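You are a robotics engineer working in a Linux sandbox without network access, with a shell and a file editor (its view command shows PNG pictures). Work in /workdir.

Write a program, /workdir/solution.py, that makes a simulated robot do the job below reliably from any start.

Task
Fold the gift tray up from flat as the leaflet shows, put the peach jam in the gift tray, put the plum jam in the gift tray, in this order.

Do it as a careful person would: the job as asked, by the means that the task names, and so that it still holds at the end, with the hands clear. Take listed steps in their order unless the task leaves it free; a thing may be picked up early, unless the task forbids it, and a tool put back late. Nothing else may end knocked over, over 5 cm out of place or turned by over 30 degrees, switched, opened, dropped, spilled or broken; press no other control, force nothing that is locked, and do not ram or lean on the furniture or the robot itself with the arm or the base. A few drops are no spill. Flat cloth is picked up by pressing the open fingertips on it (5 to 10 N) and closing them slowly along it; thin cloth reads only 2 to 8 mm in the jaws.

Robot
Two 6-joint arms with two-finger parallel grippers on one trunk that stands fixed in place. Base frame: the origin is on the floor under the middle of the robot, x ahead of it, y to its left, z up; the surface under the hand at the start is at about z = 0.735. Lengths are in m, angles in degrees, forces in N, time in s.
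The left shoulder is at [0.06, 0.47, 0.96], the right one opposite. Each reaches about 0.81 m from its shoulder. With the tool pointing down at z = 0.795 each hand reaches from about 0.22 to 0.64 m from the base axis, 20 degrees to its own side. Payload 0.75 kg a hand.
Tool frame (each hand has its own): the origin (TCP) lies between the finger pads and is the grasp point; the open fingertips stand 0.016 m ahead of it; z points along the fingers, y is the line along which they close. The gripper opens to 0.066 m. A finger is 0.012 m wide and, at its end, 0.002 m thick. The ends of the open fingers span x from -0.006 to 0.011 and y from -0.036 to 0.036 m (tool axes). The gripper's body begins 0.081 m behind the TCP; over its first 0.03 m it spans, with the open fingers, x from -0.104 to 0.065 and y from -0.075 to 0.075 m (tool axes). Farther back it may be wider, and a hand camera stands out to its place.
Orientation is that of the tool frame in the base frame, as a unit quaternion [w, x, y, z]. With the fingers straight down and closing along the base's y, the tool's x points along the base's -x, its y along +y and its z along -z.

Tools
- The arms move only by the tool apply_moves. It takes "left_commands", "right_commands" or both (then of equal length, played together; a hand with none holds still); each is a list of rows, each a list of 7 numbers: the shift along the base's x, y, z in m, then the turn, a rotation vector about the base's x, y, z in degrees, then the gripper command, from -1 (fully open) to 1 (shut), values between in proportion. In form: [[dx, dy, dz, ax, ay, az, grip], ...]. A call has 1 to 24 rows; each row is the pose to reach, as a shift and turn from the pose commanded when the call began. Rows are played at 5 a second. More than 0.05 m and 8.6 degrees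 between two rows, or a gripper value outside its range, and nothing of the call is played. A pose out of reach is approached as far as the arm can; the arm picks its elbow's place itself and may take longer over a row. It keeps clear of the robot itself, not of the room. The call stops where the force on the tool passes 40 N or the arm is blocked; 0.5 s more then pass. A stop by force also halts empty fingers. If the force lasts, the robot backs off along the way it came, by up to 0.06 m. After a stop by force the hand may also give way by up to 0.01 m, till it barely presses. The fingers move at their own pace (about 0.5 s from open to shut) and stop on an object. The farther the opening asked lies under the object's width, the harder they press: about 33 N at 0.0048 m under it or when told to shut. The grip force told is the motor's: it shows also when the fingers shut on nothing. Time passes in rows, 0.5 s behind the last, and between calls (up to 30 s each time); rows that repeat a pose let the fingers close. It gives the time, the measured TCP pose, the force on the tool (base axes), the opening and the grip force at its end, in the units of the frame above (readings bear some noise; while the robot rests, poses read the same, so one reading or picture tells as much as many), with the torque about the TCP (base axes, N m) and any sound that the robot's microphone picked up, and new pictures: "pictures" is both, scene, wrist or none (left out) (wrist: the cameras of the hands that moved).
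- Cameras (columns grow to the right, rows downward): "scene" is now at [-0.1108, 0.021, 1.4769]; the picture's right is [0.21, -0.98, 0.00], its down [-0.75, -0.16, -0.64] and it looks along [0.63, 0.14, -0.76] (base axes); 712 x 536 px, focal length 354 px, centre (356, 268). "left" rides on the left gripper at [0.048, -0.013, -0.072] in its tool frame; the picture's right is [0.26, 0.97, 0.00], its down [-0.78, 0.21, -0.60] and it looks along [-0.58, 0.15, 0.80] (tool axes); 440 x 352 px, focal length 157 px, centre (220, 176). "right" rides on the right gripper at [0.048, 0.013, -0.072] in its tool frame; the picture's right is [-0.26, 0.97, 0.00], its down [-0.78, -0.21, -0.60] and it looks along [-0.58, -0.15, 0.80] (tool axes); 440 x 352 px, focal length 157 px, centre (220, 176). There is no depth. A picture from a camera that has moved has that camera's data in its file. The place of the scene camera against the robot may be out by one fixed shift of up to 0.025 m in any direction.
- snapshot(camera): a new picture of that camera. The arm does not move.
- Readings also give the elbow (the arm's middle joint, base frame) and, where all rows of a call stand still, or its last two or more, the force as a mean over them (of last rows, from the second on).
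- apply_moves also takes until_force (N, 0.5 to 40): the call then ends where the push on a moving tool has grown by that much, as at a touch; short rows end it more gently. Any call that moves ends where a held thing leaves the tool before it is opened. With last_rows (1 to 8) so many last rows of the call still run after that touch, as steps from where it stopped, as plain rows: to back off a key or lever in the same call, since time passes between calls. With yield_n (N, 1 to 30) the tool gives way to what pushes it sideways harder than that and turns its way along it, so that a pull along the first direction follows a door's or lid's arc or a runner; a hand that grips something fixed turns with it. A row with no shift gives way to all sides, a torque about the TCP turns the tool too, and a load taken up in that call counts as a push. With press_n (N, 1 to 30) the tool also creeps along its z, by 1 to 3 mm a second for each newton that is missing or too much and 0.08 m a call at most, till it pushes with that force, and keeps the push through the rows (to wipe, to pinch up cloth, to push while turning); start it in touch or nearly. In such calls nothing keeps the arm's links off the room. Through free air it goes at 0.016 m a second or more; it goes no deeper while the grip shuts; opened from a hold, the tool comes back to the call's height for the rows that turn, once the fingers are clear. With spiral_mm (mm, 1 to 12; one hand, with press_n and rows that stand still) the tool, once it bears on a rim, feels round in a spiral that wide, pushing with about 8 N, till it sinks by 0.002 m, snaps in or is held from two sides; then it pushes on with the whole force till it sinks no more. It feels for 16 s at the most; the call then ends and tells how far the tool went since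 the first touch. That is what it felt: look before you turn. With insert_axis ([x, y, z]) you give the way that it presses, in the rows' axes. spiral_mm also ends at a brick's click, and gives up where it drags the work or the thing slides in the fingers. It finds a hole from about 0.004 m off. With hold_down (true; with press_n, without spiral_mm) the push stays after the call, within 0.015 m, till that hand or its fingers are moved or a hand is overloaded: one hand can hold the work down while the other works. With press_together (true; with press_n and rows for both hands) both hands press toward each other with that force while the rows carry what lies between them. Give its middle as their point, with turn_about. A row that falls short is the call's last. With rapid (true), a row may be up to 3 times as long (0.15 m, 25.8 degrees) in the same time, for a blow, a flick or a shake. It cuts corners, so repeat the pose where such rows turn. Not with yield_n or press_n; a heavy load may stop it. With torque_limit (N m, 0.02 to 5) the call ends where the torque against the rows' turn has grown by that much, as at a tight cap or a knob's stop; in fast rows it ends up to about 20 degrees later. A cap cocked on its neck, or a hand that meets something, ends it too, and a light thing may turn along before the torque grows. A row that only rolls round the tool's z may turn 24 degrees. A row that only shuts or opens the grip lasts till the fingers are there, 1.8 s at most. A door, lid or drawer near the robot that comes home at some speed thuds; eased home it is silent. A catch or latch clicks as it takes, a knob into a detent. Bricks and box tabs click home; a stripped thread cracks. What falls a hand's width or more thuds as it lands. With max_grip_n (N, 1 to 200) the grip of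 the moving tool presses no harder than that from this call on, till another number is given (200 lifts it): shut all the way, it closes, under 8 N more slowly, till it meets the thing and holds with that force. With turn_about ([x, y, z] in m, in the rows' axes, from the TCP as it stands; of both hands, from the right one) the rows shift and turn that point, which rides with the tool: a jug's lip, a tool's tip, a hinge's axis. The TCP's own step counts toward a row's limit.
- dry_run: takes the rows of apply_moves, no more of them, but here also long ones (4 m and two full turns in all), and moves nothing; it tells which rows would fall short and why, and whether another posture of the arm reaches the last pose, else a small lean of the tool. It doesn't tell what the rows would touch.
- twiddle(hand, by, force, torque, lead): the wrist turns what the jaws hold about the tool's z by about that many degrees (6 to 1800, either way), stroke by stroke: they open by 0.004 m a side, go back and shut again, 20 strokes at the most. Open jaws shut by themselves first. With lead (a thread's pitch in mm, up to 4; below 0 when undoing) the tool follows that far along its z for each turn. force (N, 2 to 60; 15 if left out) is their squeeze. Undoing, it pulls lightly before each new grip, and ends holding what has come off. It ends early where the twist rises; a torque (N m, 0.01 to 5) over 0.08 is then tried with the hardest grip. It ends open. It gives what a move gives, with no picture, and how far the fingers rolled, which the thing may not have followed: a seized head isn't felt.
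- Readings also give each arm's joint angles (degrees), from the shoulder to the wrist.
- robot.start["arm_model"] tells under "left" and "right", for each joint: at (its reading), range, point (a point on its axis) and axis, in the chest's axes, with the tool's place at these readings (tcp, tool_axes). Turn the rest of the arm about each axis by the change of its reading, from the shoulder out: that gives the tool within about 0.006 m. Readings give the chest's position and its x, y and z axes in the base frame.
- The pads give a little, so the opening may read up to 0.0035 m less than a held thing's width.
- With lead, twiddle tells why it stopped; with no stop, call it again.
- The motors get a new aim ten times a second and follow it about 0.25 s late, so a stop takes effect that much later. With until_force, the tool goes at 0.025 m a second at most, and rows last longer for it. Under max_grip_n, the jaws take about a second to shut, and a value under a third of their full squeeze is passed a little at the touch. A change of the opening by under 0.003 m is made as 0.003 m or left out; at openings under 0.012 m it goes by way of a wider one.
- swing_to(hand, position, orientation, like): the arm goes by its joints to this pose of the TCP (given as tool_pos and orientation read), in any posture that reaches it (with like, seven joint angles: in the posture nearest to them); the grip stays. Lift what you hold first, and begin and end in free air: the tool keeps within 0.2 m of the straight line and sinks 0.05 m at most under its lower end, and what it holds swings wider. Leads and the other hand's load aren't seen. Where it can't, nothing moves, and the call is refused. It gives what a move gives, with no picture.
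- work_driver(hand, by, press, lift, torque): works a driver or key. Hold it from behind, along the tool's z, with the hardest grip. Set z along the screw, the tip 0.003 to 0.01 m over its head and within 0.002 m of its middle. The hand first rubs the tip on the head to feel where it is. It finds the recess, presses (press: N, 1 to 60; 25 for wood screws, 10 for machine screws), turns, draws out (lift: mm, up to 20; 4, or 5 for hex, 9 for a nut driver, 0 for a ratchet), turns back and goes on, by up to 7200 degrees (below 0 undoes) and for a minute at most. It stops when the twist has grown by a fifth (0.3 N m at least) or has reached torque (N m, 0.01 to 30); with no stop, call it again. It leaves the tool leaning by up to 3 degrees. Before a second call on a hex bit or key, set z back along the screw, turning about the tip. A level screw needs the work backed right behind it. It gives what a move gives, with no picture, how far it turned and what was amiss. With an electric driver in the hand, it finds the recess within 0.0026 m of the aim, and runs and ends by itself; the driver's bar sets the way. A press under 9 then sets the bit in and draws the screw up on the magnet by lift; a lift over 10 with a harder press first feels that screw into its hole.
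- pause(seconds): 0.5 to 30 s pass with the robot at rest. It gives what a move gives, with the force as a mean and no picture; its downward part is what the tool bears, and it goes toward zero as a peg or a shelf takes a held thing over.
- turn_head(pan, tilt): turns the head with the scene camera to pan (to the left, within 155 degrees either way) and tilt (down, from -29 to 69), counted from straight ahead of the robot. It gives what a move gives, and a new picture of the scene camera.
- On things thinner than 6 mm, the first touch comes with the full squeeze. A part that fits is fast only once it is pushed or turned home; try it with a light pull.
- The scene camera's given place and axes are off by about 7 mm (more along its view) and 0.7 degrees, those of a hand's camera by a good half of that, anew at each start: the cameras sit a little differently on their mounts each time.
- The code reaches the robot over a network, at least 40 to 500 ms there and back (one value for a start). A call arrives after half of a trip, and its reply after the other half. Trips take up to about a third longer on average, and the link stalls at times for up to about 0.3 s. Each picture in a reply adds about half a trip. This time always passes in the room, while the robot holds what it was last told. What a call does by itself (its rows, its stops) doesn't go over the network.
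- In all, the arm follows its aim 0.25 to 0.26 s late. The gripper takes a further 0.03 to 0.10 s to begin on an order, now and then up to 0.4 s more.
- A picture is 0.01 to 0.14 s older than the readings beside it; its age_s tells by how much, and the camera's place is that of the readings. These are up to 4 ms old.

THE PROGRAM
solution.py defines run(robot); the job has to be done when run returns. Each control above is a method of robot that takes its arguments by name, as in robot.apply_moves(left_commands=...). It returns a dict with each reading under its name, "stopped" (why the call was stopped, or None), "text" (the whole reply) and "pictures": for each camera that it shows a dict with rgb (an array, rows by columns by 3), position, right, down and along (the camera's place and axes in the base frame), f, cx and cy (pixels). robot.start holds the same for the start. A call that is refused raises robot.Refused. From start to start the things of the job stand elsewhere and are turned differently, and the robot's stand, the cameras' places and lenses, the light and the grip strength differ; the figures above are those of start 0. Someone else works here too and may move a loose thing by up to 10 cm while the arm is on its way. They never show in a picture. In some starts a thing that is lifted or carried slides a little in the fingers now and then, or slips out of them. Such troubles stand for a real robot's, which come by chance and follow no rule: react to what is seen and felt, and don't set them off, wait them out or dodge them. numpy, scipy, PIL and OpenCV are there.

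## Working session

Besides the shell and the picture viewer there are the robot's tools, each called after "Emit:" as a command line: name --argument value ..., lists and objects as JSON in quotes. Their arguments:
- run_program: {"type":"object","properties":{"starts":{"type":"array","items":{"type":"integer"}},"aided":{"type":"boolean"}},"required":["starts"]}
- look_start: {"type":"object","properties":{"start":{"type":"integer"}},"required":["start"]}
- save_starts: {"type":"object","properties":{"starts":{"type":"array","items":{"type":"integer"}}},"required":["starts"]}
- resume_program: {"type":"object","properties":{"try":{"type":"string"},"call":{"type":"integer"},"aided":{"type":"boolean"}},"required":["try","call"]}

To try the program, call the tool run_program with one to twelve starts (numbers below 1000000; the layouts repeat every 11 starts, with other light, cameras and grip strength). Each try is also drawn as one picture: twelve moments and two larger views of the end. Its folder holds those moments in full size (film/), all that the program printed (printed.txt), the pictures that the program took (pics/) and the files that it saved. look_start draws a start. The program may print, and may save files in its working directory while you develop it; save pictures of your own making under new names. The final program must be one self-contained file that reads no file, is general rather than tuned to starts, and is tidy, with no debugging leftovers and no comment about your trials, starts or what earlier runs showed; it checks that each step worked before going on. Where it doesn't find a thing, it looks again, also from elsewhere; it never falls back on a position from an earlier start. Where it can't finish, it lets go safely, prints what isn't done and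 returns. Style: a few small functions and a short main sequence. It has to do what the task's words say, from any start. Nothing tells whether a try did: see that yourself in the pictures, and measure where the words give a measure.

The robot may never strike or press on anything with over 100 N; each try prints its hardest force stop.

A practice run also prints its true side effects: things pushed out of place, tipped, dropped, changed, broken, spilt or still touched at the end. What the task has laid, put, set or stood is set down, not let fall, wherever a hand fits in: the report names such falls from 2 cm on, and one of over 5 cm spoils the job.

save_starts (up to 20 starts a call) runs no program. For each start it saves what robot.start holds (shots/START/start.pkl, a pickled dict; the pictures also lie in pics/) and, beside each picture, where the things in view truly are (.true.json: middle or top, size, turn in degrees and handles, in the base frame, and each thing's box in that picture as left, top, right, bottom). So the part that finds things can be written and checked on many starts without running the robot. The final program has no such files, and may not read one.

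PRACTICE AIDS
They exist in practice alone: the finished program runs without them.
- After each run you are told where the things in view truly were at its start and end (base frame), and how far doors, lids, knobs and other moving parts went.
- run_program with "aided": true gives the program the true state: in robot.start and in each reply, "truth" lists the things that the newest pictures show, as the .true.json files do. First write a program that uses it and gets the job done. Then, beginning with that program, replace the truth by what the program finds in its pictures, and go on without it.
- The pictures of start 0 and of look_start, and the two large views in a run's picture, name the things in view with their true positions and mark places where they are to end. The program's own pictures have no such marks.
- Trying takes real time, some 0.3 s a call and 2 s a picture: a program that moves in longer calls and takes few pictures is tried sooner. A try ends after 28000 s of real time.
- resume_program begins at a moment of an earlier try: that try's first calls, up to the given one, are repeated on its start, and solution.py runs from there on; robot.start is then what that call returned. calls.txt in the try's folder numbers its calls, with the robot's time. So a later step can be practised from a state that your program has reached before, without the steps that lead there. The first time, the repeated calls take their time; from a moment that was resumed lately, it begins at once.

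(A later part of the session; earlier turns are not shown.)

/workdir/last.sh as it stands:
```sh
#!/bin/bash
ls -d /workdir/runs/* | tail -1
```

```bash
cd /workdir; ls; ls dev; wc -l dev/*.py; cat dev/build.sh; cat d.sh
```

```text
d.sh
dev
last.sh
mont.py
pics
runs
shots
solution.py
start0
build.sh
col.py
des.py
des2.py
e1.py
e10.py
e11.py
e12.py
e2.py
e3.py
e4.py
e5.py
e6.py
e7.py
e8.py
e9.py
fr.py
fr2.py
fr3.py
lib.py
prim.py
reach.py
rect.py
t1.py
t2.py
t3.py
vis.py
   45 dev/col.py
   27 dev/des.py
   19 dev/des2.py
   11 dev/e1.py
   10 dev/e10.py
   24 dev/e11.py
   12 dev/e12.py
   20 dev/e2.py
   21 dev/e3.py
   17 dev/e4.py
   19 dev/e5.py
   26 dev/e6.py
   16 dev/e7.py
   16 dev/e8.py
   17 dev/e9.py
   20 dev/fr.py
   24 dev/fr2.py
   13 dev/fr3.py
  159 dev/lib.py
   44 dev/prim.py
   14 dev/reach.py
   29 dev/rect.py
   25 dev/t1.py
   17 dev/t2.py
   16 dev/t3.py
  219 dev/vis.py
  880 total
#!/bin/bash
cd /workdir/dev; cat lib.py vis.py "$@" > ../solution.py
#!/bin/bash
# compact view of the newest run's debug log
cd $(/workdir/last.sh); pwd; cut -c1-${W:-200} dbg.txt | sed -E 's/ [a-z]{2,3}:-?0(\.[0-2])?( |$)/ /g; s/ [a-z]{2,3}:-?0(\.[0-2])?( |$)/ /g; s/ [a-z]{2,3}:-?0(\.[0-2])?( |$)/ /g; s/ [a-z]{2,3}:-?0(\.[0-2])?( |$)/ /g; s/ +/ /g; s/\[ /[/g; s/ \]/]/g' | grep -E "${1:-.}"; tail -1 calls.txt; tail -5 printed.txt
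```

```bash
cd /workdir/dev; cat lib.py
```

```text
import numpy as np, json, pickle
from scipy.spatial.transform import Rotation as Rot
from PIL import Image
np.set_printoptions(precision=4,suppress=True,linewidth=200)
TZ=0.735
def quat_R(q): return Rot.from_quat([q[1],q[2],q[3],q[0]]).as_matrix()
def R_quat(R):
    x,y,z,w=Rot.from_matrix(R).as_quat(); return [float(w),float(x),float(y),float(z)]
DOWN=np.array([[-1,0,0],[0,1,0],[0,0,-1.]])
def rot(ax,a): ax=np.array(ax,float); return Rot.from_rotvec(ax/np.linalg.norm(ax)*np.radians(a)).as_matrix()
def rz(a): return rot([0,0,1],a)
def ry(a): return rot([0,1,0],a)
def rx(a): return rot([1,0,0],a)
def V(*a): return np.array(a,float)
def hd(a): return V(np.cos(np.radians(a)),np.sin(np.radians(a)),0)
def ori(look,az=0,tilt=0):
    """look: heading of the camera's view (tool -x) before tilting; fingers lean towards heading az by tilt"""
    return rot(hd(az-90),tilt)@rz(look)@DOWN
def rv(R): return Rot.from_matrix(R).as_rotvec(degrees=True)
class Kin:
    def __init__(s,m,chest=(0,0,0.96)):
        k=[0,1,3,4,5,6]
        s.at=np.array(m['at'])[k]; s.rng=np.array(m['range'])[k]; s.pt=np.array(m['point'])[k]+chest; s.ax=np.array(m['axis'])[k]
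        s.tcp=np.array(m['tcp'])+chest; s.R=Rot.from_matrix(np.array(m['tool_axes']).T).as_matrix()
    def fk(s,q,jac=False):
        R=np.eye(3); t=np.zeros(3); A=[];P=[]
        for i in range(6):
            A.append(R@s.ax[i]); P.append(R@s.pt[i]+t)
            Ri=rot(s.ax[i],q[i]-s.at[i]); t=t+R@(s.pt[i]-Ri@s.pt[i]); R=R@Ri
        p=R@s.tcp+t
        if jac: return p,R@s.R,np.array([np.r_[np.cross(a,p-c),a] for a,c in zip(A,P)]).T
        return p,R@s.R
    def ik(s,p,R,q0=None):
        q=np.array(s.at if q0 is None else q0,float)
        for it in range(100):
            pp,RR,J=s.fk(q,True); e=np.r_[p-pp,np.radians(rv(R@RR.T))]
            if np.abs(e).max()<1e-5: break
            dq=np.degrees(np.linalg.solve(J.T@J+1e-5*np.eye(6),J.T@e)); dq*=min(1,15/np.abs(dq).max())
            q=np.clip(q+dq,s.rng[:,0],s.rng[:,1])
        return q,np.linalg.norm(e[:3])+0.2*np.linalg.norm(e[3:])
MODEL={'left': {'at': [14.47, 5.48, 0.0, 81.85, -0.06, 93.25, 14.42], 'range': [[-175.0, 175.0], [-104.0, 70.0], [0.0, 0.0], [2.0, 178.0], [-175.0, 175.0], [-105.0, 126.0], [-175.0, 175.0]], 'point': [[0.06, 0.47, -0.048], [0.06, 0.47, 0.0], [0.06, 0.47, 0.0], [0.1451, 0.448, 0.2929], [0.3386, 0.3981, 0.3023], [0.4353, 0.3732, 0.3069], [0.4343, 0.3735, 0.2022]], 'axis': [[0.0, 0.0, -1.0], [0.2498, 0.9683, 0.0], [0.0, 0.0, 0.0], [0.2498, 0.9683, 0.0], [-0.9672, 0.2496, -0.0466], [0.2498, 0.9683, 0.001], [0.0095, -0.0035, 0.9999]], 'slides': [False, False, False, False, False, False, False], 'tcp': [0.4335, 0.3739, 0.1072], 'tool_axes': [[-1.0, 0.0, 0.0087], [0.0, 1.0, 0.0035], [-0.0087, 0.0035, -1.0]]}, 'right': {'at': [55.4, 32.99, 0.0, 56.8, -0.03, 91.06, 55.24], 'range': [[-175.0, 175.0], [-104.0, 70.0], [0.0, 0.0], [2.0, 178.0], [-175.0, 175.0], [-105.0, 126.0], [-175.0, 175.0]],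 'point': [[0.06, -0.47, -0.0481], [0.06, -0.47, 0.0], [0.06, -0.47, 0.0], [0.1811, -0.2944, 0.2192], [0.2947, -0.1298, 0.2199], [0.3515, -0.0475, 0.2203], [0.3506, -0.0488, 0.1155]], 'axis': [[0.0, 0.0, 1.0], [-0.8232, 0.5678, 0.0], [0.0, 0.0, 0.0], [-0.8232, 0.5678, 0.0], [0.5678, 0.8232, 0.0036], [-0.8232, 0.5678, -0.0005], [-0.008, -0.0125, -0.9999]], 'slides': [False, False, False, False, False, False, False], 'tcp': [0.3499, -0.05, 0.0205], 'tool_axes': [[-1.0, -0.002, 0.0072], [-0.0021, 0.9999, -0.0125], [-0.0072, -0.0125, -0.9999]]}}
TIP=V(0.003,0,0.016)
GIVE=V(.12,.17,.17,1.0,.5,1.0)
JI=[0,1,3,4,5,6]
_LOG=[]
def log(*a):
    with open('dbg.txt','a') as f: print(*a,file=f)
def mm(p): return np.round(np.array(p)*1000,1)
class Arm:
    def __init__(s,W,name):
        s.W=W; s.n=name; r=W.last; s.K=Kin(W.model[name]); s.sg=1 if name=='left' else -1
        s.p,s.R=s.meas()
        w=r[name+'_gripper_width']; s.g=-1 if w>0.06 else (1 if w<0.005 else 1-w/0.033)
        s.tp,s.tR=s.tip(),s.pose()[1]
        s.F=np.zeros(3); s.q=s.joints(); s.s=np.zeros(6); s.bias=np.zeros((2,6))
    def meas(s):
        r=s.W.last; return V(*r[s.n+'_tool_pos']),quat_R(r[s.n+'_orientation'])
    def dq(s): return s.W.B.x[s.W.B.SL[s.n]]
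    def read_joints(s):
        p,R=s.meas(); return s.K.ik(p,R,np.array(s.W.last[s.n+'_joint angles'])[JI])[0]
    def joints(s): return s.read_joints()+s.dq()
    def pose(s): return s.K.fk(s.joints())
    def tip(s):
        p,R=s.pose(); return p+R@TIP
    def rebase(s,old):
        s.q=s.q+s.dq()-old; p,s.tR=s.K.fk(s.q); s.tp=p+s.tR@TIP
    def force(s): return V(*s.W.last[s.n+'_wrist_force'])
    def lag(s,q,st):
        lev=-s.K.fk(q,True)[2][2]
        up=V(-.17,.17,-.1,-.3,-.33,-.2); dn=V(.2,-.5+6*lev[1],.95,.15,.22,.23)
        w=(st+1)/2
        return w*(up+s.bias[0])+(1-w)*(dn+s.bias[1])
    def rows(s,wps,step=0.02,astep=5,comp=True):
        out=[]; p,R,g,q,st,F=s.tp,s.tR,s.g,s.q,s.s,s.F
        for w in wps:
            p1=V(*w[0]); R1=R if len(w)<2 or w[1] is None else w[1]; g1=g if len(w)<3 or w[2] is None else w[2]; F1=V(0,0,0) if len(w)<4 else V(*w[3])
            v=rv(R1@R.T); n=int(max(1,np.ceil(np.linalg.norm(p1-p)/step-1e-6),np.ceil(np.linalg.norm(v)/astep-1e-6),np.ceil(np.linalg.norm(F1-F)/6)))
            for i in range(1,n+1):
                Ri=Rot.from_rotvec(v*i/n,degrees=True).as_matrix()@R; pi=p+(p1-p)*i/n
                q1,e=s.K.ik(pi-Ri@TIP,Ri,q)
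                if e>1e-3: log('  UNREACHABLE',s.n,mm(pi),round(e,4),q1); raise RuntimeError('unreachable')
                st=np.clip(st+(q1-q)/0.1,-1,1); q=q1
                Fi=F+(F1-F)*i/n; give=GIVE*(s.K.fk(q,True)[2].T@np.r_[Fi,np.cross(Ri@TIP,Fi)])
                pc,Rc=s.K.fk(q-s.dq()-s.lag(q,st)+give)
                out.append((pc,Rc,g1,pi,Ri,q,st,Fi))
            p,R,g,F=p1,R1,g1,F1
        return out
    def rel(s,rows): return [[float(x) for x in (*(r[0]-s.p),*rv(r[1]@s.R.T),r[2])] for r in rows]
    def took(s,row,r,free):
        s.p,s.R,s.g,s.tp,s.tR,s.q,s.s,s.F=row
        if r['stopped'] or s.n+' hand out of reach' in r['text']:
            s.report(); raise RuntimeError('stopped')
        s.report()
        if free:
            e=s.joints()-s.q
            s.bias[0]+=0.3*np.clip(e,-.6,.6)*(s.s>0.99); s.bias[1]+=0.3*np.clip(e,-.6,.6)*(s.s<-0.99)
        return True
    def path(s,wps,step=0.02,astep=5,pictures=None,free=False,**k):
        rows=s.rows(wps,step,astep)
        while rows:
            ch,rows=rows[:24],rows[24:]
            kk=dict(k)
            if pictures and not rows: kk['pictures']=pictures
            r=s.W.call('apply_moves',**{s.n+'_commands':s.rel(ch)},**kk)
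            if not s.took(ch[-1],r,free): break
        return r
    def go(s,p,R=None,g=None,F=(0,0,0),**k): return s.path([(p,R,s.g if g is None else g,F)],**k)
    def by(s,d,R=None,g=None,**k): return s.go(s.tp+d,R,g,**k)
    def report(s):
        p,R=s.pose(); r=s.W.last
        extra=[l for l in r['text'].split('\n') if not l.startswith(('left_','right_','clock','chest','head pan','left joints','right joints'))]
        Y=rz(s.W.B.x[2]).T
        log(f"#{s.W.n} {s.n[0]} aim {np.round(local(s.W,s.tp)).astype(int)} d {mm(Y@(s.tip()-s.tp))} F {np.round(Y@s.force()).astype(int)} w {r[s.n+'_gripper_width']*1000:.1f} g {r[s.n+'_gripper_force']}", s.W.brief(r), *extra)
    def swing(s,p,R,**k):
        s.tp,s.tR=V(*p),R; p=V(*p)-R@TIP
        s.W.call('swing_to',hand=s.n,position=[float(x) for x in p],orientation=R_quat(R),**k); s.p,s.R=p,R; s.q=s.joints(); s.tp,s.tR=s.tip(),s.pose()[1]; s.s=np.zeros(6); s.report()
class World:
    def __init__(s,robot,n=0):
        s.shown={}; s.quiet=False; s.robot=robot; s.last=robot.start; s.n=n; s.truth={t['name']:t for t in robot.start.get('truth') or []}; s.log=[]
        s.model=robot.start.get('arm_model') or MODEL
        s.B=Belief(); s.L=Arm(s,'left'); s.R=Arm(s,'right')
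    def call(s,name,**k):
        r=getattr(s.robot,name)(**k)
        s.n+=1
        if 'left_tool_pos' in r: s.last=r
        if r.get('pictures'):
            for t in r.get('truth') or []: s.truth[t['name']]=t
            s.log.append(dict(r,n=s.n,last={k:v for k,v in s.last.items() if k not in('pictures','truth')}))
            for c,p in r['pictures'].items(): Image.fromarray(p['rgb']).save(f'p{s.n:03d}_{c}.png')
            s.save()
        return r
    def snap(s,cam):
        r=s.call('snapshot',camera=cam); s.show(r); return r
    def show(s,r=None): log('   TRUTH',s.brief(r or s.last))
    def brief(s,r):
        T={t['name']:t for t in r.get('truth') or []}
        g=T.get('gift tray',{})
        if 'centre' not in g: return ''
        return '| %s %g%s '%(np.round(np.array(g['centre'][:2])*1000).astype(int),g['yaw'],' tilt%g'%g['tilt'] if g['tilt'] else '')+' '.join(''.join(w[0] for w in n.split()[2:])+':%.3g'%t['now'] for n,t in sorted(T.items()) if abs(t.get('now',0))>1.15 and not(n in s.shown and abs(s.shown[n]-t['now'])<1 and s.quiet))
    def tray(s):
        T=s.truth; a=V(*T['gift tray']['centre']); return a,T['gift tray']['yaw']
    def dump(s):
        pickle.dump((s.n,s.model,s.B.__dict__,[{k:v for k,v in A.__dict__.items() if k not in('W','K')} for A in(s.L,s.R)]),open(f'state{s.n:03d}.pkl','wb'))
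    def load(s,f):
        s.n,s.model,b,a=pickle.load(open(f,'rb')); s.B.__dict__.update(b)
        for A,d in zip((s.L,s.R),a): A.__dict__.update(d); A.K=Kin(s.model[A.n])
    def save(s): pickle.dump(s.log,open('log.pkl','wb'))

def frame(W):
    c,yaw=W.tray(); c[2]=TZ
    return c,yaw
def TF(c,yaw):
    u,v,z=hd(yaw),hd(yaw+90),V(0,0,1)
    return lambda a,b,h:V(c[0],c[1],TZ)+(a*u+b*v+h*z)/1000
def wrap(a,m=360): return (a+m/2)%m-m/2

def grip(w): return float(np.clip(1-w/33,-1,1))
def truth_init(W):
    c,yaw=frame(W); B=W.B; B.x[:3]=c[0],c[1],B.x[2]+wrap(yaw-B.x[2],180); B.loosen(slice(0,3),V(.002,.002,1))
```

```bash
cd /workdir/dev; cat vis.py; cat prim.py
```

```text
import cv2
from scipy import ndimage
CARD=0.003
def sym(half): return [(u,v) for u,v in half]+[(u,-v) for u,v in half[::-1]]
# panel outlines in mm: first number runs away from the crease, second along it
FLOOR=np.array([(93.2,56.5),(-93.2,56.5),(-93.2,-56.5),(93.2,-56.5)])
WALL=np.array(sym([(0,90),(53.5,90)]))
EAR=np.array([(0,3),(47,4),(52,7),(52,36),(27,50),(0,51.5)])
OUTER=np.array(sym([(0,58.5),(53.2,58.5)]))
TOP=np.array(sym([(0,54.3),(6.7,54.3)]))
INNER=np.array(sym([(0,54.2),(51,51.6)]))
SLOT=np.array([(84.3,18),(84.3,42),(88.9,42),(88.9,18)])
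# state: x, y, yaw, walls (v+, v-), ears (u+v+, u+v-, u-v+, u-v-), outer, top, inner of u+, then of u-
def turn(a,b,deg):
    c,s=np.cos(np.radians(deg)),np.sin(np.radians(deg)); return c*a+s*b,c*b-s*a
def panels(st):
    """each panel: origin, axis away from the crease, axis along it, inner normal, outline"""
    u,v,z=hd(st[2]),hd(st[2]+90),V(0,0,1); c=V(st[0],st[1],TZ+CARD/2); out=[(c,u,v,z,FLOOR)]
    for j,sv in enumerate((1,-1)):
        o=c+sv*v*0.0565; a,n=turn(sv*v,z,st[3+j]); out.append((o,a,u,n,WALL))
        for i,su in enumerate((1,-1)):
            e,m=turn(su*u,n,st[5+2*i+j]); out.append((o+su*u*0.09,e,a,m,EAR))
    for i,su in enumerate((1,-1)):
        o,a,n=c+su*u*0.0932,su*u,z
        for k,shape in enumerate((OUTER,TOP,INNER)):
            a,n=turn(a,n,st[9+3*i+k]); out.append((o,a,v,n,shape)); o=o+a*shape[:,0].max()/1000
    return out
def project(pic,P):
    d=P-pic['position']; z=np.maximum(d@pic['along'],0.01)
    return np.stack([pic['cx']-0.5+pic['f']*(d@pic['right'])/z,pic['cy']-0.5+pic['f']*(d@pic['down'])/z],-1)
def moved(pic,c,about=None):
    """the picture with its camera shifted by c[:3] and turned by c[3:] (degrees) about a point"""
    R=Rot.from_rotvec(c[3:],degrees=True).as_matrix(); o=pic['position'] if about is None else about
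    return dict(pic,position=o+c[:3]+R@(pic['position']-o),**{k:R@pic[k] for k in('right','down','along')})
def redness(rgb):
    im=cv2.GaussianBlur(rgb.astype('f4'),(0,0),0.6)
    r,g,b=im[...,0],im[...,1],im[...,2]
    return r-1.9*g+0.45*b, (r-g)/(r+g+8), r
def sample(im,p): return ndimage.map_coordinates(im,[p[...,1],p[...,0]],order=1,mode='nearest')
def samples(step=4.0):
    S=[]
    for k,(o,a,b,n,shape) in enumerate(panels(np.zeros(15))):
        loops=[(shape,1)]+([(SLOT*[su,sv],-1) for su in(1,-1) for sv in(1,-1)] if k==0 else [])
        for poly,sg in loops:
            mid=poly.mean(0)
            for p,q in zip(poly,np.roll(poly,-1,0)):
                L=np.linalg.norm(q-p); t=(q-p)/L; nrm=V(t[1],-t[0]); nrm*=np.sign(nrm@(p-mid))*sg
                if sg<0 and L<6: continue
                for s in np.arange(2.5,L-2,step): S.append((k,*(p+t*s),*t,*nrm,sg))
    return np.array(S)
EDGE=samples()
def frames(st): return np.array([p[:4] for p in panels(st)])
def place(F,S,xy,side):
    f=F[S[:,0].astype(int)]
    return f[:,0]+(xy[:,:1]*f[:,1]+xy[:,1:]*f[:,2])/1000+side[:,None]*f[:,3]*CARD/2
def silhouette(pic,st,grow=0):
    m=np.zeros(pic['rgb'].shape[:2],'u1')
    for o,a,b,n,shape in panels(st):
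        P=o+(shape[:,:1]*a+shape[:,1:]*b)/1000+n*CARD/2*np.sign((pic['position']-o)@n)
        if ((P-pic['position'])@pic['along']).min()>0.012: cv2.fillConvexPoly(m,np.round(project(pic,P)*16).astype('i4'),1,shift=4)
    return m
def covered(pic,st,P,skip):
    """whether the rays to P meet a panel other than skip; also whether they do so in front of P"""
    d=P-pic['position']; any_=np.zeros(len(P),bool); front=any_.copy()
    for k,(o,a,b,n,shape) in enumerate(panels(st)):
        o=o+n*CARD/2*np.sign((pic['position']-o)@n)
        t=((o-pic['position'])@n)/(d@n+1e-12); h=pic['position']+t[:,None]*d-o
        xy=np.stack([h@a,h@b],-1)*1000; e=np.roll(shape,-1,0)-shape
        cr=(e[:,0]*(xy[:,1:]-shape[:,1])-e[:,1]*(xy[:,:1]-shape[:,0]))/np.linalg.norm(e,axis=1)
        hit=((cr>-0.3).all(1)|(cr<0.3).all(1))&(t>0)&(skip!=k)
        any_|=hit; front|=hit&(t<0.99)
    return any_,front
def matches(pic,st,reach):
    """outline points of the model and where the card's edge is seen along their normals"""
    if 'red' not in pic: pic['red']=redness(pic['rgb'])
    lin,ratio,bright=pic['red']; H,Wd=lin.shape
    F=frames(st); S=EDGE; f=F[S[:,0].astype(int)]
    side=np.sign(((pic['position']-f[:,0])*f[:,3]).sum(1))
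    P=place(F,S,S[:,1:3],side); p=project(pic,P)
    t=project(pic,place(F,S,S[:,1:3]+S[:,3:5],side))-p; out=project(pic,place(F,S,S[:,1:3]+S[:,5:7],side))-p
    n=np.stack([t[:,1],-t[:,0]],-1)/(np.linalg.norm(t,axis=1,keepdims=True)+1e-9); w=(n*out).sum(1); n*=np.sign(w)[:,None]; w=np.abs(w)
    ok=(p[:,0]>3)&(p[:,0]<Wd-4)&(p[:,1]>3)&(p[:,1]<H-4)&((P-pic['position'])@pic['along']>0.02)&(w>0.08)
    slot=S[:,7]<0
    ok&=np.where(slot,(w>0.55)&(reach<4),True)
    for gap in (1.0,3.0,6.0):
        ok&=~covered(pic,st,place(F,S,S[:,1:3]+S[:,5:7]*gap,side),S[:,0])[0]
    S,side,p,n=S[ok],side[ok],p[ok],n[ok]
    r=np.arange(-reach-2.5,reach+2.51,0.5); line=p[:,None]+r[:,None]*n[:,None]
    L,Q,B=sample(lin,line),sample(ratio,line),sample(bright,line)
    card=(Q>0.36)&(B>45); other=(Q<0.3)&(B>55)
    m=len(r)-10; idx=np.arange(m)+5
    good=card[:,idx-3]&card[:,idx-5]&~card[:,idx+3]&(other[:,idx+3]|other[:,idx+5]|(S[:,7:8]<0))
    slope=L[:,idx-1]-L[:,idx+1]; score=np.where(good,slope/(1+(r[idx]/reach)**2),0)
    j=score.argmax(1); i=np.arange(len(j)); found=score[i,j]>8
    win=(j+5)[:,None]+np.arange(-3,4); g=np.maximum(L[i[:,None],win-1]-L[i[:,None],win+1],0)**2
    off=(g*r[win]).sum(1)/(g.sum(1)+1e-9)
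    return S[found],side[found],(p+off[:,None]*n)[found],n[found],len(S)
def fit(pics,st0,st_sd,cam0,cam_sd,reaches=(14,10,6,4,3,2.5),about=None):
    """Gauss-Newton fit of the tray's state and of each camera's correction, with priors"""
    x0=np.r_[st0,np.ravel(cam0)].astype(float); sd=np.r_[st_sd,np.ravel(cam_sd)].astype(float); free=np.flatnonzero(sd>0); x=x0.copy()
    eps=np.r_[1e-4,1e-4,[.05]*13,([1e-4]*3+[.05]*3)*len(pics)]
    about=about or [None]*len(pics)
    for p in pics:
        if 'red' not in p: p['red']=redness(p['rgb'])
    cam=lambda x,i:moved(pics[i],x[15+6*i:21+6*i],about[i])
    for reach in reaches:
        M=[matches(cam(x,i),x[:15],reach) for i in range(len(pics))]
        def res(x):
            F=frames(x[:15])
            return np.concatenate([((project(cam(x,i),place(F,S,S[:,1:3],side))-q)*n).sum(1) for i,(S,side,q,n,_) in enumerate(M)])
        r=res(x); J=np.array([(res(x+eps*(np.arange(len(x))==k))-r)/eps[k] for k in free]).T.reshape(len(r),len(free))
        dx=np.zeros(len(free))
        for scale in (reach/1.5,reach/2.5,reach/4,reach/4):
            w=1/(1+((r+J@dx)/scale)**2)/max(reach/2,1.5)**2
            A=(J.T*w)@J+np.diag(sd[free]**-2); dx=-np.linalg.solve(A,(J.T*w)@r+(x-x0)[free]/sd[free]**2)
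        x[free]+=dx; r=res(x)
    err=np.zeros(len(x)); err[free]=np.sqrt(np.diag(np.linalg.inv(A)))
    return dict(st=x[:15],cam=x[15:].reshape(-1,6),sd=err,good=int((np.abs(r)<1).sum()),of=sum(m[4] for m in M),rms=float(np.sqrt(np.mean(np.minimum(r**2,1)))) if len(r) else 1.0,pics=[cam(x,i) for i in range(len(pics))],M=M,r=r)
def overlay(pic,st,M=None,s=2):
    im=cv2.resize(pic['rgb'],None,fx=s,fy=s,interpolation=cv2.INTER_CUBIC)
    for o,a,b,n,shape in panels(st):
        P=o+(shape[:,:1]*a+shape[:,1:]*b)/1000+n*CARD/2*np.sign((pic['position']-o)@n)
        if ((P-pic['position'])@pic['along']).min()>0.012: cv2.polylines(im,[np.round(((project(pic,P)+.5)*s-.5)*16).astype('i4')],True,(0,255,255),1,cv2.LINE_AA,4)
    if M is not None:
        for q in M[2]: cv2.circle(im,tuple(np.round((q+.5)*s-.5).astype(int).tolist()),1,(0,255,0),-1)
    return im
FINGER=np.array([(0.0109,0.0403,0.001),(0.008,0.033,0.016),(-0.002,0.033,0.016),(-0.0048,0.033,0.001)])
def nominal_cam(pic,side):
    s=1 if side=='left' else -1
    return dict(pic,position=V(0.0483,-s*0.0129,-0.072),right=V(s*0.256,0.9667,0),down=V(-0.7757,s*0.2053,-0.5968),along=V(-0.5768,s*0.153,0.8024))
def finger_lines(cam,fing=None):
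    fing=FINGER if fing is None else fing
    P,N=[],[]
    for s in(1,-1):
        c=project(cam,fing*[1,s,1]); mid=c.mean(0)
        for a,b in zip(c,c[1:]):
            n=V(b[1]-a[1],a[0]-b[0]); n*=np.sign(n@(a-mid))/np.linalg.norm(n)
            for t in np.linspace(0.2,0.8,7): P.append(a+t*(b-a)); N.append(n)
    return np.array(P),np.array(N)
def find_mount(pic,side,full=False):
    from scipy.optimize import least_squares
    cam0=nominal_cam(pic,side); val=cv2.GaussianBlur(pic['rgb'].max(2).astype('f4'),(0,0),0.7); soft=np.minimum(cv2.GaussianBlur(val,(0,0),1.0),110)
    best=(-1e9,None); g=np.arange(-16,16.1,1.5); shifts=np.stack(np.meshgrid(g,g),-1).reshape(-1,2)/1000
    P0=np.concatenate([FINGER*[1,s,1] for s in(1,-1)]); depth=((P0-cam0['position'])@cam0['along']).mean()
    for d in np.arange(-0.018,0.0181,0.003):
        cam=moved(cam0,np.r_[d*cam0['along'],0,0,0]); p,n=finger_lines(cam)
        q=p[None]-(shifts*cam['f']/(depth-d))[:,None]
        sc=(sample(soft,q+2.5*n)-2*sample(soft,q-2.5*n)).mean(1); k=sc.argmax()
        if sc[k]>best[0]: best=(sc[k],np.r_[d*cam0['along']+shifts[k,0]*cam0['right']+shifts[k,1]*cam0['down'],0,0,0])
    c=best[1]
    for reach in(4,3,2):
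        p,n=finger_lines(moved(cam0,c)); r=np.arange(-reach-1,reach+1.01,0.5)
        g=np.maximum(np.gradient(sample(val,p[:,None]+r[:,None]*n[:,None]),axis=1),0)
        g=np.where(g>0.5*g.max(1,keepdims=True),g,0)**2; q=p+n*((g*r).sum(1)/(g.sum(1)+1e-9))[:,None]
        s=least_squares(lambda c:np.r_[((finger_lines(moved(cam0,c))[0]-q)*n).sum(1),c[:3]/0.005,c[3:]/0.4],c,loss='soft_l1',f_scale=0.7,x_scale=[.001]*3+[.5]*3); c=s.x
    fitness=float((np.abs(s.fun[:-6])<0.8).mean())
    return (c,fitness,q,n) if full else (c,fitness)

class Belief:
    """tray state (15), joint offsets of the left and right arm (6 each), scene camera correction (6)"""
    SL={'left':slice(15,21),'right':slice(21,27),'scene':slice(27,33)}
    def __init__(s):
        s.x=np.zeros(33); s.P=np.diag(np.r_[.1,.1,30,np.full(12,.2),[.5,.6,.6,2.5,2.5,3.5]*2,[.012]*3,[.7]*3]**2); s.mount={}
    def loosen(s,idx,sd,mean=None):
        idx=np.r_[idx]; s.P[idx,idx]+=np.broadcast_to(sd,len(idx))**2.
        if mean is not None: s.x[idx]=mean
    def camera(s,v,x):
        c=x[s.SL[v['name']]]
        if v['name']=='scene': return moved(v,c)
        c=v['J']@c; return moved(v,np.r_[np.radians(c[:3]),c[3:]],v['tcp'])
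    def update(s,views,reaches=(14,10,6,4,3,2.5),start=None,keep=True):
        x0=s.x.copy(); x=x0.copy() if start is None else start.copy(); I0=np.linalg.inv(s.P)
        eps=np.r_[1e-4,1e-4,[.05]*13,[.02]*12,[1e-4]*3,[.02]*3]
        free=np.unique(np.r_[(slice(0,15),*(s.SL[v['name']] for v in views))])
        for v in views:
            if 'red' not in v: v['red']=redness(v['rgb'])
        for reach in reaches:
            rs=[max(2.5,reach*(0.4 if v['name']=='scene' else 1)) for v in views]
            M=[matches(s.camera(v,x),x[:15],q) for v,q in zip(views,rs)]
            sc=np.concatenate([np.full(len(m[0]),q) for m,q in zip(M,rs)])
            def res(x):
                F=frames(x[:15])
                return np.concatenate([((project(s.camera(v,x),place(F,S,S[:,1:3],side))-q)*n).sum(1) for v,(S,side,q,n,_) in zip(views,M)])
            r=res(x); J=np.zeros((len(r),33))
            for k in free: J[:,k]=(res(x+eps*(np.arange(33)==k))-r)/eps[k]
            dx=np.zeros(33)
            for f in (1.5,2.5,4,4):
                w=1/(1+((r+J@dx)*f/sc)**2)/np.maximum(sc/2,1.5)**2
                A=(J.T*w)@J+I0; dx=-np.linalg.solve(A,(J.T*w)@r+I0@(x-x0))
            x=x+dx; r=res(x)
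        out=dict(x=x,P=np.linalg.inv(A),good=int((np.abs(r)<1).sum()),of=sum(m[4] for m in M),M=M)
        if keep: s.x,s.P=out['x'],out['P']
        return out
def view(W,r,name):
    v=dict(r['pictures'][name],name=name)
    if name=='scene': return v
    A=W.L if name=='left' else W.R; p,R=A.meas()
    if name not in W.B.mount:
        W.B.mount[name],ft=find_mount(v,name); log('   mount',name,mm(W.B.mount[name][:3]),W.B.mount[name][3:],ft)
    m=W.B.mount[name]; v=moved(v,np.r_[R@m[:3],R@m[3:]])
    v['tcp']=p; v['J']=A.K.fk(A.read_joints(),True)[2]
    return v
def look(W,*names,r=None,**k):
    views=[view(W,r if r and n in r['pictures'] else W.call('snapshot',camera=n),n) for n in names]
    B=W.B; old={A.n:A.dq() .copy() for A in(W.L,W.R)}
    for n in names:
        if n!='scene': B.loosen(B.SL[n],V(.1,.1,.1,.4,.4,.4))
    f=B.update(views,**k)
    for v,M in zip(views,f['M']): Image.fromarray(overlay(B.camera(v,B.x),B.x[:15],M)).save(f"o{W.n:03d}_{v['name']}.png")
    for A in(W.L,W.R): A.rebase(old[A.n])
    sd=np.sqrt(np.diag(B.P))
    log('   LOOK',names,f['good'],f['of'],mm(B.x[:2]),round(B.x[2],1),' '.join('%s:%.0f~%.0f'%(n,a,b) for n,a,b in zip('w+ w- e++ e+- e-+ e-- o+ t+ i+ o- t- i-'.split(),B.x[3:15],sd[3:15]) if abs(a)>2 or b>2),*[np.round(B.x[B.SL[n]],1) for n in names if n!='scene'])
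    W.show(W.log[-1])
    for n in names:
        if n!='scene': log('      tip in tray',n,local(W,(W.L if n=='left' else W.R).tip()))
    return f
def local(W,p):
    x=W.B.x; return mm(rz(x[2]).T@(p-V(x[0],x[1],TZ)))
def T(W,a,b,h): x=W.B.x; return TF(x[:2],x[2])(a,b,h)
NAMES=['back wall','front wall','right back ear','right front ear','left back ear','left front ear','right outer wall','right wall top','right inner wall','left outer wall','left wall top','left inner wall']
FLIP=[1,0,5,4,3,2,9,10,11,6,7,8]
def true_state(W):
    c,yaw=frame(W); a=np.array([W.truth.get('gift tray '+n,{}).get('now',0) for n in NAMES])
    if abs(wrap(yaw-W.B.x[2]))>90: a=a[FLIP]; yaw+=180
    return np.r_[c[:2],W.B.x[2]+wrap(yaw-W.B.x[2]),a]
def peek(W,*cams):
    """dev: pictures, truth as prior, then the fit"""
    rs=[W.call('snapshot',camera=c) for c in cams]; r=dict(pictures={c:q['pictures'][c] for c,q in zip(cams,rs)})
    W.B.x[:15]=true_state(W); W.B.loosen(slice(0,15),np.r_[.002,.002,1,[1]*12])
    return look(W,*cams,r=r)
def side(W,az):
    """mm coordinates (outward, along, up) of the tray's side that faces az degrees from its long axis"""
    return TF(W.B.x[:2],W.B.x[2]+az),W.B.x[2]+az

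def cs(a): return np.cos(np.radians(a)),np.sin(np.radians(a))
def lean(W,pitch): return rot(hd(W.B.x[2]+90),pitch)
def hold(W,u,v,N=18):
    L=W.L; tip=T(W,u,v,5.5); az=np.degrees(np.arctan2(tip[1]-.47,tip[0]-.06)); o=ori(az+140,az,25)
    if L.F[2]<0: L.path([(L.tp,None,1),(L.tp+V(0,0,.015),None,1)])
    L.path([(tip+V(0,0,.015),o,1)],free=True); L.go(tip,o,F=(0,0,-N))
def lift(W,az,o,hinge,L,s=0,top=55,G=6):
    R=W.R; P,az=side(W,az); e=hd(az); y=o[:,1]*np.sign(o[:,1]@e)
    f=lambda r,h:(P(r,s,h+5*abs(o[2,0]))-y*.033,o)
    R.go(*f(hinge+L+5,20),g=-1,free=True)
    R.go(*f(hinge+L+5,2),F=(0,0,-5))
    R.go(*f(hinge+L+5,2),g=1,F=(0,0,-5),max_grip_n=G); W.snap('right')
    wp=[(*f(hinge+5+L*cs(t)[0],2+L*cs(t)[1]),1,-4*e) for t in np.linspace(3,top,22)]
    R.path(wp,step=0.01); W.snap('right')
    R.path([(R.tp+V(0,0,.01)+e*.005,None,-1),(R.tp+V(0,0,.035)+e*.02,None,-1)],max_grip_n=200)
def push(W,az,o,hinge,L,s,t0,t1,w=20):
    R=W.R; P,az=side(W,az); e=hd(az); g=grip(w); y=o[:,1]*np.sign(o[:,1]@e)
    f=lambda r,h:(P(r,s,h)-y*w/2000,o,g)
    c,n=cs(t0); r0=hinge+L*c+10; h0=max(L*n-16,6)
    R.path([f(r0,75),f(r0,h0)],free=True)
    wp=[]
    for t in np.arange(t0,t1+.1,(t1-t0)/16):
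        c,n=cs(t)
        if t<82: wp.append(f(hinge+L*c+1.5*n-2,np.clip(L*n-14,h0,36)))
        else: wp.append(f(hinge+(34.5*c+1.5)/n,36))
    R.path(wp); W.snap('right')
    R.path([f(hinge+12,36),f(hinge+12,75)])

def wall_ori(W,sv,tilt=-8): yaw=W.B.x[2]; return lean(W,14+6*sv)@ori(yaw,yaw+90*sv,tilt)
```

```bash
cd /workdir; cat dev/e11.py; echo ------; cat dev/e12.py; echo -----; cat dev/e9.py; echo ----; cat dev/col.py; ls runs; ./d.sh | tail -40
```

```text
def run(robot):
    W=World(robot); L,R=W.L,W.R; B=W.B
    B.x[2]=-66; truth_init(W); yaw=B.x[2]
    o=lean(W,8)@ori(yaw)
    R.swing(T(W,120,0,120),o); L.swing(T(W,-120,0,120),ori(80,-55,20))
    R.go(T(W,120,0,60),free=True); L.go(T(W,-120,0,60),free=True); peek(W,'left','right','scene')
    for A,u in((R,120),(L,-120)):
        A.go(T(W,u,0,15),g=1,free=True); A.go(T(W,u,0,4.5),F=(0,0,-12))
    x0=B.x[:3].copy(); x1=V(.375,-.105,-78); rows=[]
    for A,u in((L,-120),(R,120)):
        rows.append(A.rows([(TF(x[:2],x[2])(u,0,4.5),None,1,(0,0,-12)) for x in np.linspace(x0,x1,13)[1:]],step=.05))
    r=W.call('apply_moves',left_commands=L.rel(rows[0]),right_commands=R.rel(rows[1])); L.took(rows[0][-1],r,False); R.took(rows[1][-1],r,False)
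    B.x[:3]=x1
    for A in(L,R): A.path([(A.tp,None,1),(A.tp+V(0,0,.06),None,1)])
    R.go(T(W,70,60,70),wall_ori(W,1),g=-1,free=True)
    L.go(T(W,-40,-35,50),ori(80,-60,25),free=True); peek(W,'left','right','scene'); W.dump()
    hold(W,-20,-35)
    lift(W,90,wall_ori(W,1),56.5,53.5,-10); peek(W,'right','left'); W.dump()
    R.go(T(W,100,0,90)); hold(W,-20,35); R.go(T(W,30,-82,60),wall_ori(W,-1))
    lift(W,-90,wall_ori(W,-1),56.5,53.5,10); peek(W,'right','left'); W.dump()
    hold(W,-45,0)
    push(W,-90,wall_ori(W,-1,0),56.5,53.5,45,B.x[4],120); peek(W,'right','left'); W.dump()
    R.go(T(W,70,0,90))
    push(W,90,wall_ori(W,1,0),56.5,53.5,-45,B.x[3],120); peek(W,'right','left','scene'); W.dump()
------
def run(robot):
    W=World(robot); L,R=W.L,W.R; B=W.B
    W.load('/workdir/runs/017_start0/state019.pkl')
    hold(W,-20,-35)
    o=wall_ori(W,1); hinge,Ln,s=56.5,53.5,-10
    P,az=side(W,90); e=hd(az); y=o[:,1]*np.sign(o[:,1]@e)
    f=lambda r,h:(P(r,s,h+5*abs(o[2,0]))-y*.033,o)
    R.go(*f(hinge+Ln+5,20),g=-1,free=True)
    R.go(*f(hinge+Ln+5,2),F=(0,0,-5))
    R.go(*f(hinge+Ln+5,2),g=1,F=(0,0,-5),max_grip_n=6); W.snap('right')
    for t in np.arange(3,50,3.):
        R.go(*f(hinge+5+Ln*cs(t)[0],2+Ln*cs(t)[1]),1,-4*e)
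-----
def finger(W,u,v,h,look_dir,az,tilt,w=66):
    """hand pose with the outer finger's inner corner at (u,v,h); az: outward heading"""
    o=ori(W.B.x[2]+look_dir,az,tilt); e=rot(hd(az-90),tilt)@hd(az)
    return T(W,u,v,h)-e*w/2000,o,grip(w)
def run(robot):
    W=World(robot); L,R=W.L,W.R; B=W.B
    W.load('/workdir/runs/013_start0/state024.pkl')
    yaw=B.x[2]; e=hd(yaw+90)
    R.by(V(0,0,.01))
    L.go(T(W,-45,-40,15)); L.go(T(W,-20,-20,15)); L.go(T(W,-20,-20,6),F=(0,0,-28))
    p,o,g=finger(W,0,114,3,180,yaw+90,-8)
    R.go(p,o,F=(0,0,-4))
    R.go(p,o,g=1,F=(0,0,-4),max_grip_n=6); W.snap('right')
    for th in (5,8,11,14,17,20,24,28,32,36,40):
        c,s=np.cos(np.radians(th)),np.sin(np.radians(th))
        R.go(finger(W,0,60.5+53.5*c,3+53.5*s,180,yaw+90,-8)[0],g=1,F=-4*e,step=0.003); W.snap('right')
    R.by(e*0.03,g=-1); W.snap('right')
----
exec(open('/workdir/dev/lib.py').read()); exec(open('/workdir/dev/vis.py').read())
from scipy.spatial import cKDTree
def box(x,y,z,st=7):
    g=[np.linspace(a,b,max(2,int(np.ceil((b-a)/st))+1)) for a,b in(x,y,z)]
    P=np.stack(np.meshgrid(*g,indexing='ij'),-1).reshape(-1,3)
    return P[np.any((P==[x[0],y[0],z[0]])|(P==[x[1],y[1],z[1]]),1)]
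def body(side):
    s=1 if side=='left' else -1
    rail=box((-27,27),(-75,75),(-112,-81)); rail[:,0]*=1-0.4*np.abs(rail[:,1])/75
    return np.r_[rail,box((-27,27),(-27,27),(-160,-112)),box((-22,22),(-35,35),(-225,-160)),box((-104,-58),(-23,23),(-128,-85)),box((-58,-27),(-15,15),(-128,-100)),box((25,60),(-s*13-10,-s*13+10),(-90,-62))]/1000
def fingers(w,upto=16):
    P=[]
    for z in np.arange(-81,upto+.1,6):
        t=(16-z)/97
        for s in(1,-1):
            for x in np.linspace(-2-18*t,8+14*t,4):
                for y in np.linspace(w/2,w/2+2+40*t,4): P.append((x,s*y,z))
    return np.array(P)/1000
BODY={n:body(n) for n in('left','right')}
KIN={n:Kin(MODEL[n]) for n in MODEL}
def solve(n,tip,R):
    K=KIN[n]; p=tip-R@TIP; az=np.degrees(np.arctan2(p[1]-K.pt[0][1],p[0]-.06)); sg=-1 if n=='left' else 1
    look=np.degrees(np.arctan2(-R[1,0],-R[0,0]))
    best=None
    for q6 in (wrap(sg*az*1.0-look*(1 if n=='right' else -1)),):
        q,e=K.ik(p,R,[sg*az,50,70,0,70,q6])
        best=(q,e)
    return best
def cloud(n,tip,R,w,q):
    p=tip-R@TIP; P=np.r_[BODY[n],fingers(w)]@R.T+p
    K=KIN[n]; wr=p-R[:,2]*.2
    Rq=rot(K.ax[0],q[0]-K.at[0]); el=K.pt[1]+Rq@rot(K.ax[1],q[1]-K.at[1])@(K.pt[2]-K.pt[1])
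    d=(el-wr)/np.linalg.norm(el-wr); a=np.cross(d,[0,0,1]); a/=np.linalg.norm(a); b=np.cross(d,a)
    F=[wr+d*t+.032*(a*np.cos(f)+b*np.sin(f)) for t in np.arange(-.02,.3,.012) for f in np.arange(0,6.28,.5)]
    return np.r_[P,F]
def gap(A,B): return cKDTree(A).query(B)[0].min()*1000
def tray_cloud(st):
    P=[]
    for o,a,b,n,shape in panels(st)[1:]:
        for p,q in zip(shape,np.roll(shape,-1,0)):
            for t in np.linspace(0,1,int(np.linalg.norm(q-p)/5)+2): xy=p+t*(q-p); P.append(o+(xy[0]*a+xy[1]*b)/1000)
    return np.array(P)
def cs(a): return np.cos(np.radians(a)),np.sin(np.radians(a))
def H(n,tip,R,w):
    q,e=solve(n,tip,R); return cloud(n,tip,R,w,q),q,e
002_start0
003_start0
004_start1
005_start0
006_start0
007_start0
008_start0
009_start0
010_start0
011_start0
012_start0
013_start0
014_start0
015_start0
016_start0
017_start0
018_start0
/workdir/runs/018_start0
#20 l aim [-20 -35 20] d [-1.4 -0.8 -0.6] F [-16 -6 3] w 0.0 g 26.2 | [385 -98] -77 
#21 l aim [-20 -35 6] d [-2.8 0.2 0.1] F [-20 -6 21] w 0.0 g 26.2 | [386 -98] -77 
#22 r aim [12 82 26] d [0.1 -1.1 0.2] F [8 -16 2] w 66.0 g 0.1 | [386 -99] -77 
#23 r aim [12 82 8] d [0.7 -0.9 0.] F [8 -15 11] w 64.8 g 0.0 | [386 -99] -77 
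#24 r aim [12 82 8] d [5.4 8.5 -2.6] F [1 7 3] w 23.2 g 3.8 | [380 -104] -81 
 TRUTH | [380 -104] -81 
#26 r aim [12 82 11] d [-1.5 -2.3 -1.5] F [-5 11 -7] w 10.0 g 0.0 | [380 -105] -82 
#27 r aim [12 82 14] d [-1.7 -4.3 -3.7] F [-8 17 -6] w 0.0 g 20.2 | [380 -105] -82 
#28 r aim [12 82 16] d [-1.1 -5.1 -4.7] F [-7 17 -7] w 0.0 g 20.6 | [380 -105] -82 
#29 r aim [12 81 19] d [-0.9 -4.9 -4.7] F [-6 16 -7] w 0.0 g 20.6 | [380 -105] -82 
#30 r aim [12 80 22] d [-0.6 -4.5 -4.6] F [-6 17 -6] w 0.0 g 20.8 | [380 -105] -82 
#31 r aim [12 80 25] d [-0.5 -4.2 -4.6] F [-8 16 -6] w 0.0 g 20.4 | [380 -105] -82 
#32 r aim [12 79 27] d [0. -4.9 -4.7] F [-6 18 -7] w 0.0 g 20.0 | [380 -105] -82 
#33 r aim [12 78 30] d [0.3 -3.9 -4.1] F [-6 18 -6] w 0.0 g 21.1 | [380 -105] -82 
#34 r aim [12 76 32] d [-0.2 -4.8 -4.] F [-7 16 -6] w 0.0 g 21.4 | [380 -105] -82 
#35 r aim [12 75 35] d [0.2 -4.7 -4.5] F [-8 18 -6] w 0.0 g 20.6 | [380 -105] -82 
#36 r aim [12 74 37] d [-0.3 -4. -3.8] F [-7 16 -6] w 0.0 g 20.7 | [380 -105] -82 
#37 r aim [12 72 40] d [0.1 -3.8 -3.6] F [-7 17 -6] w 0.0 g 20.7 | [380 -105] -82 
#38 r aim [12 70 42] d [-0.2 -3.5 -4.] F [-7 17 -5] w 0.0 g 21.1 | [380 -105] -82 
#39 r aim [12 69 44] d [-0.2 -4.1 -4.8] F [-7 18 -5] w 0.0 g 21.0 | [380 -105] -82 
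#40 r aim [12 67 46] d [-0.3 -3.5 -3.8] F [-7 17 -6] w 0.0 g 20.6 | [380 -105] -82 
#41 r aim [12 65 48] d [-0.7 -4.1 -4.6] F [-7 17 -6] w 0.0 g 20.6 | [380 -105] -82 
41 48.2 s apply_moves
```

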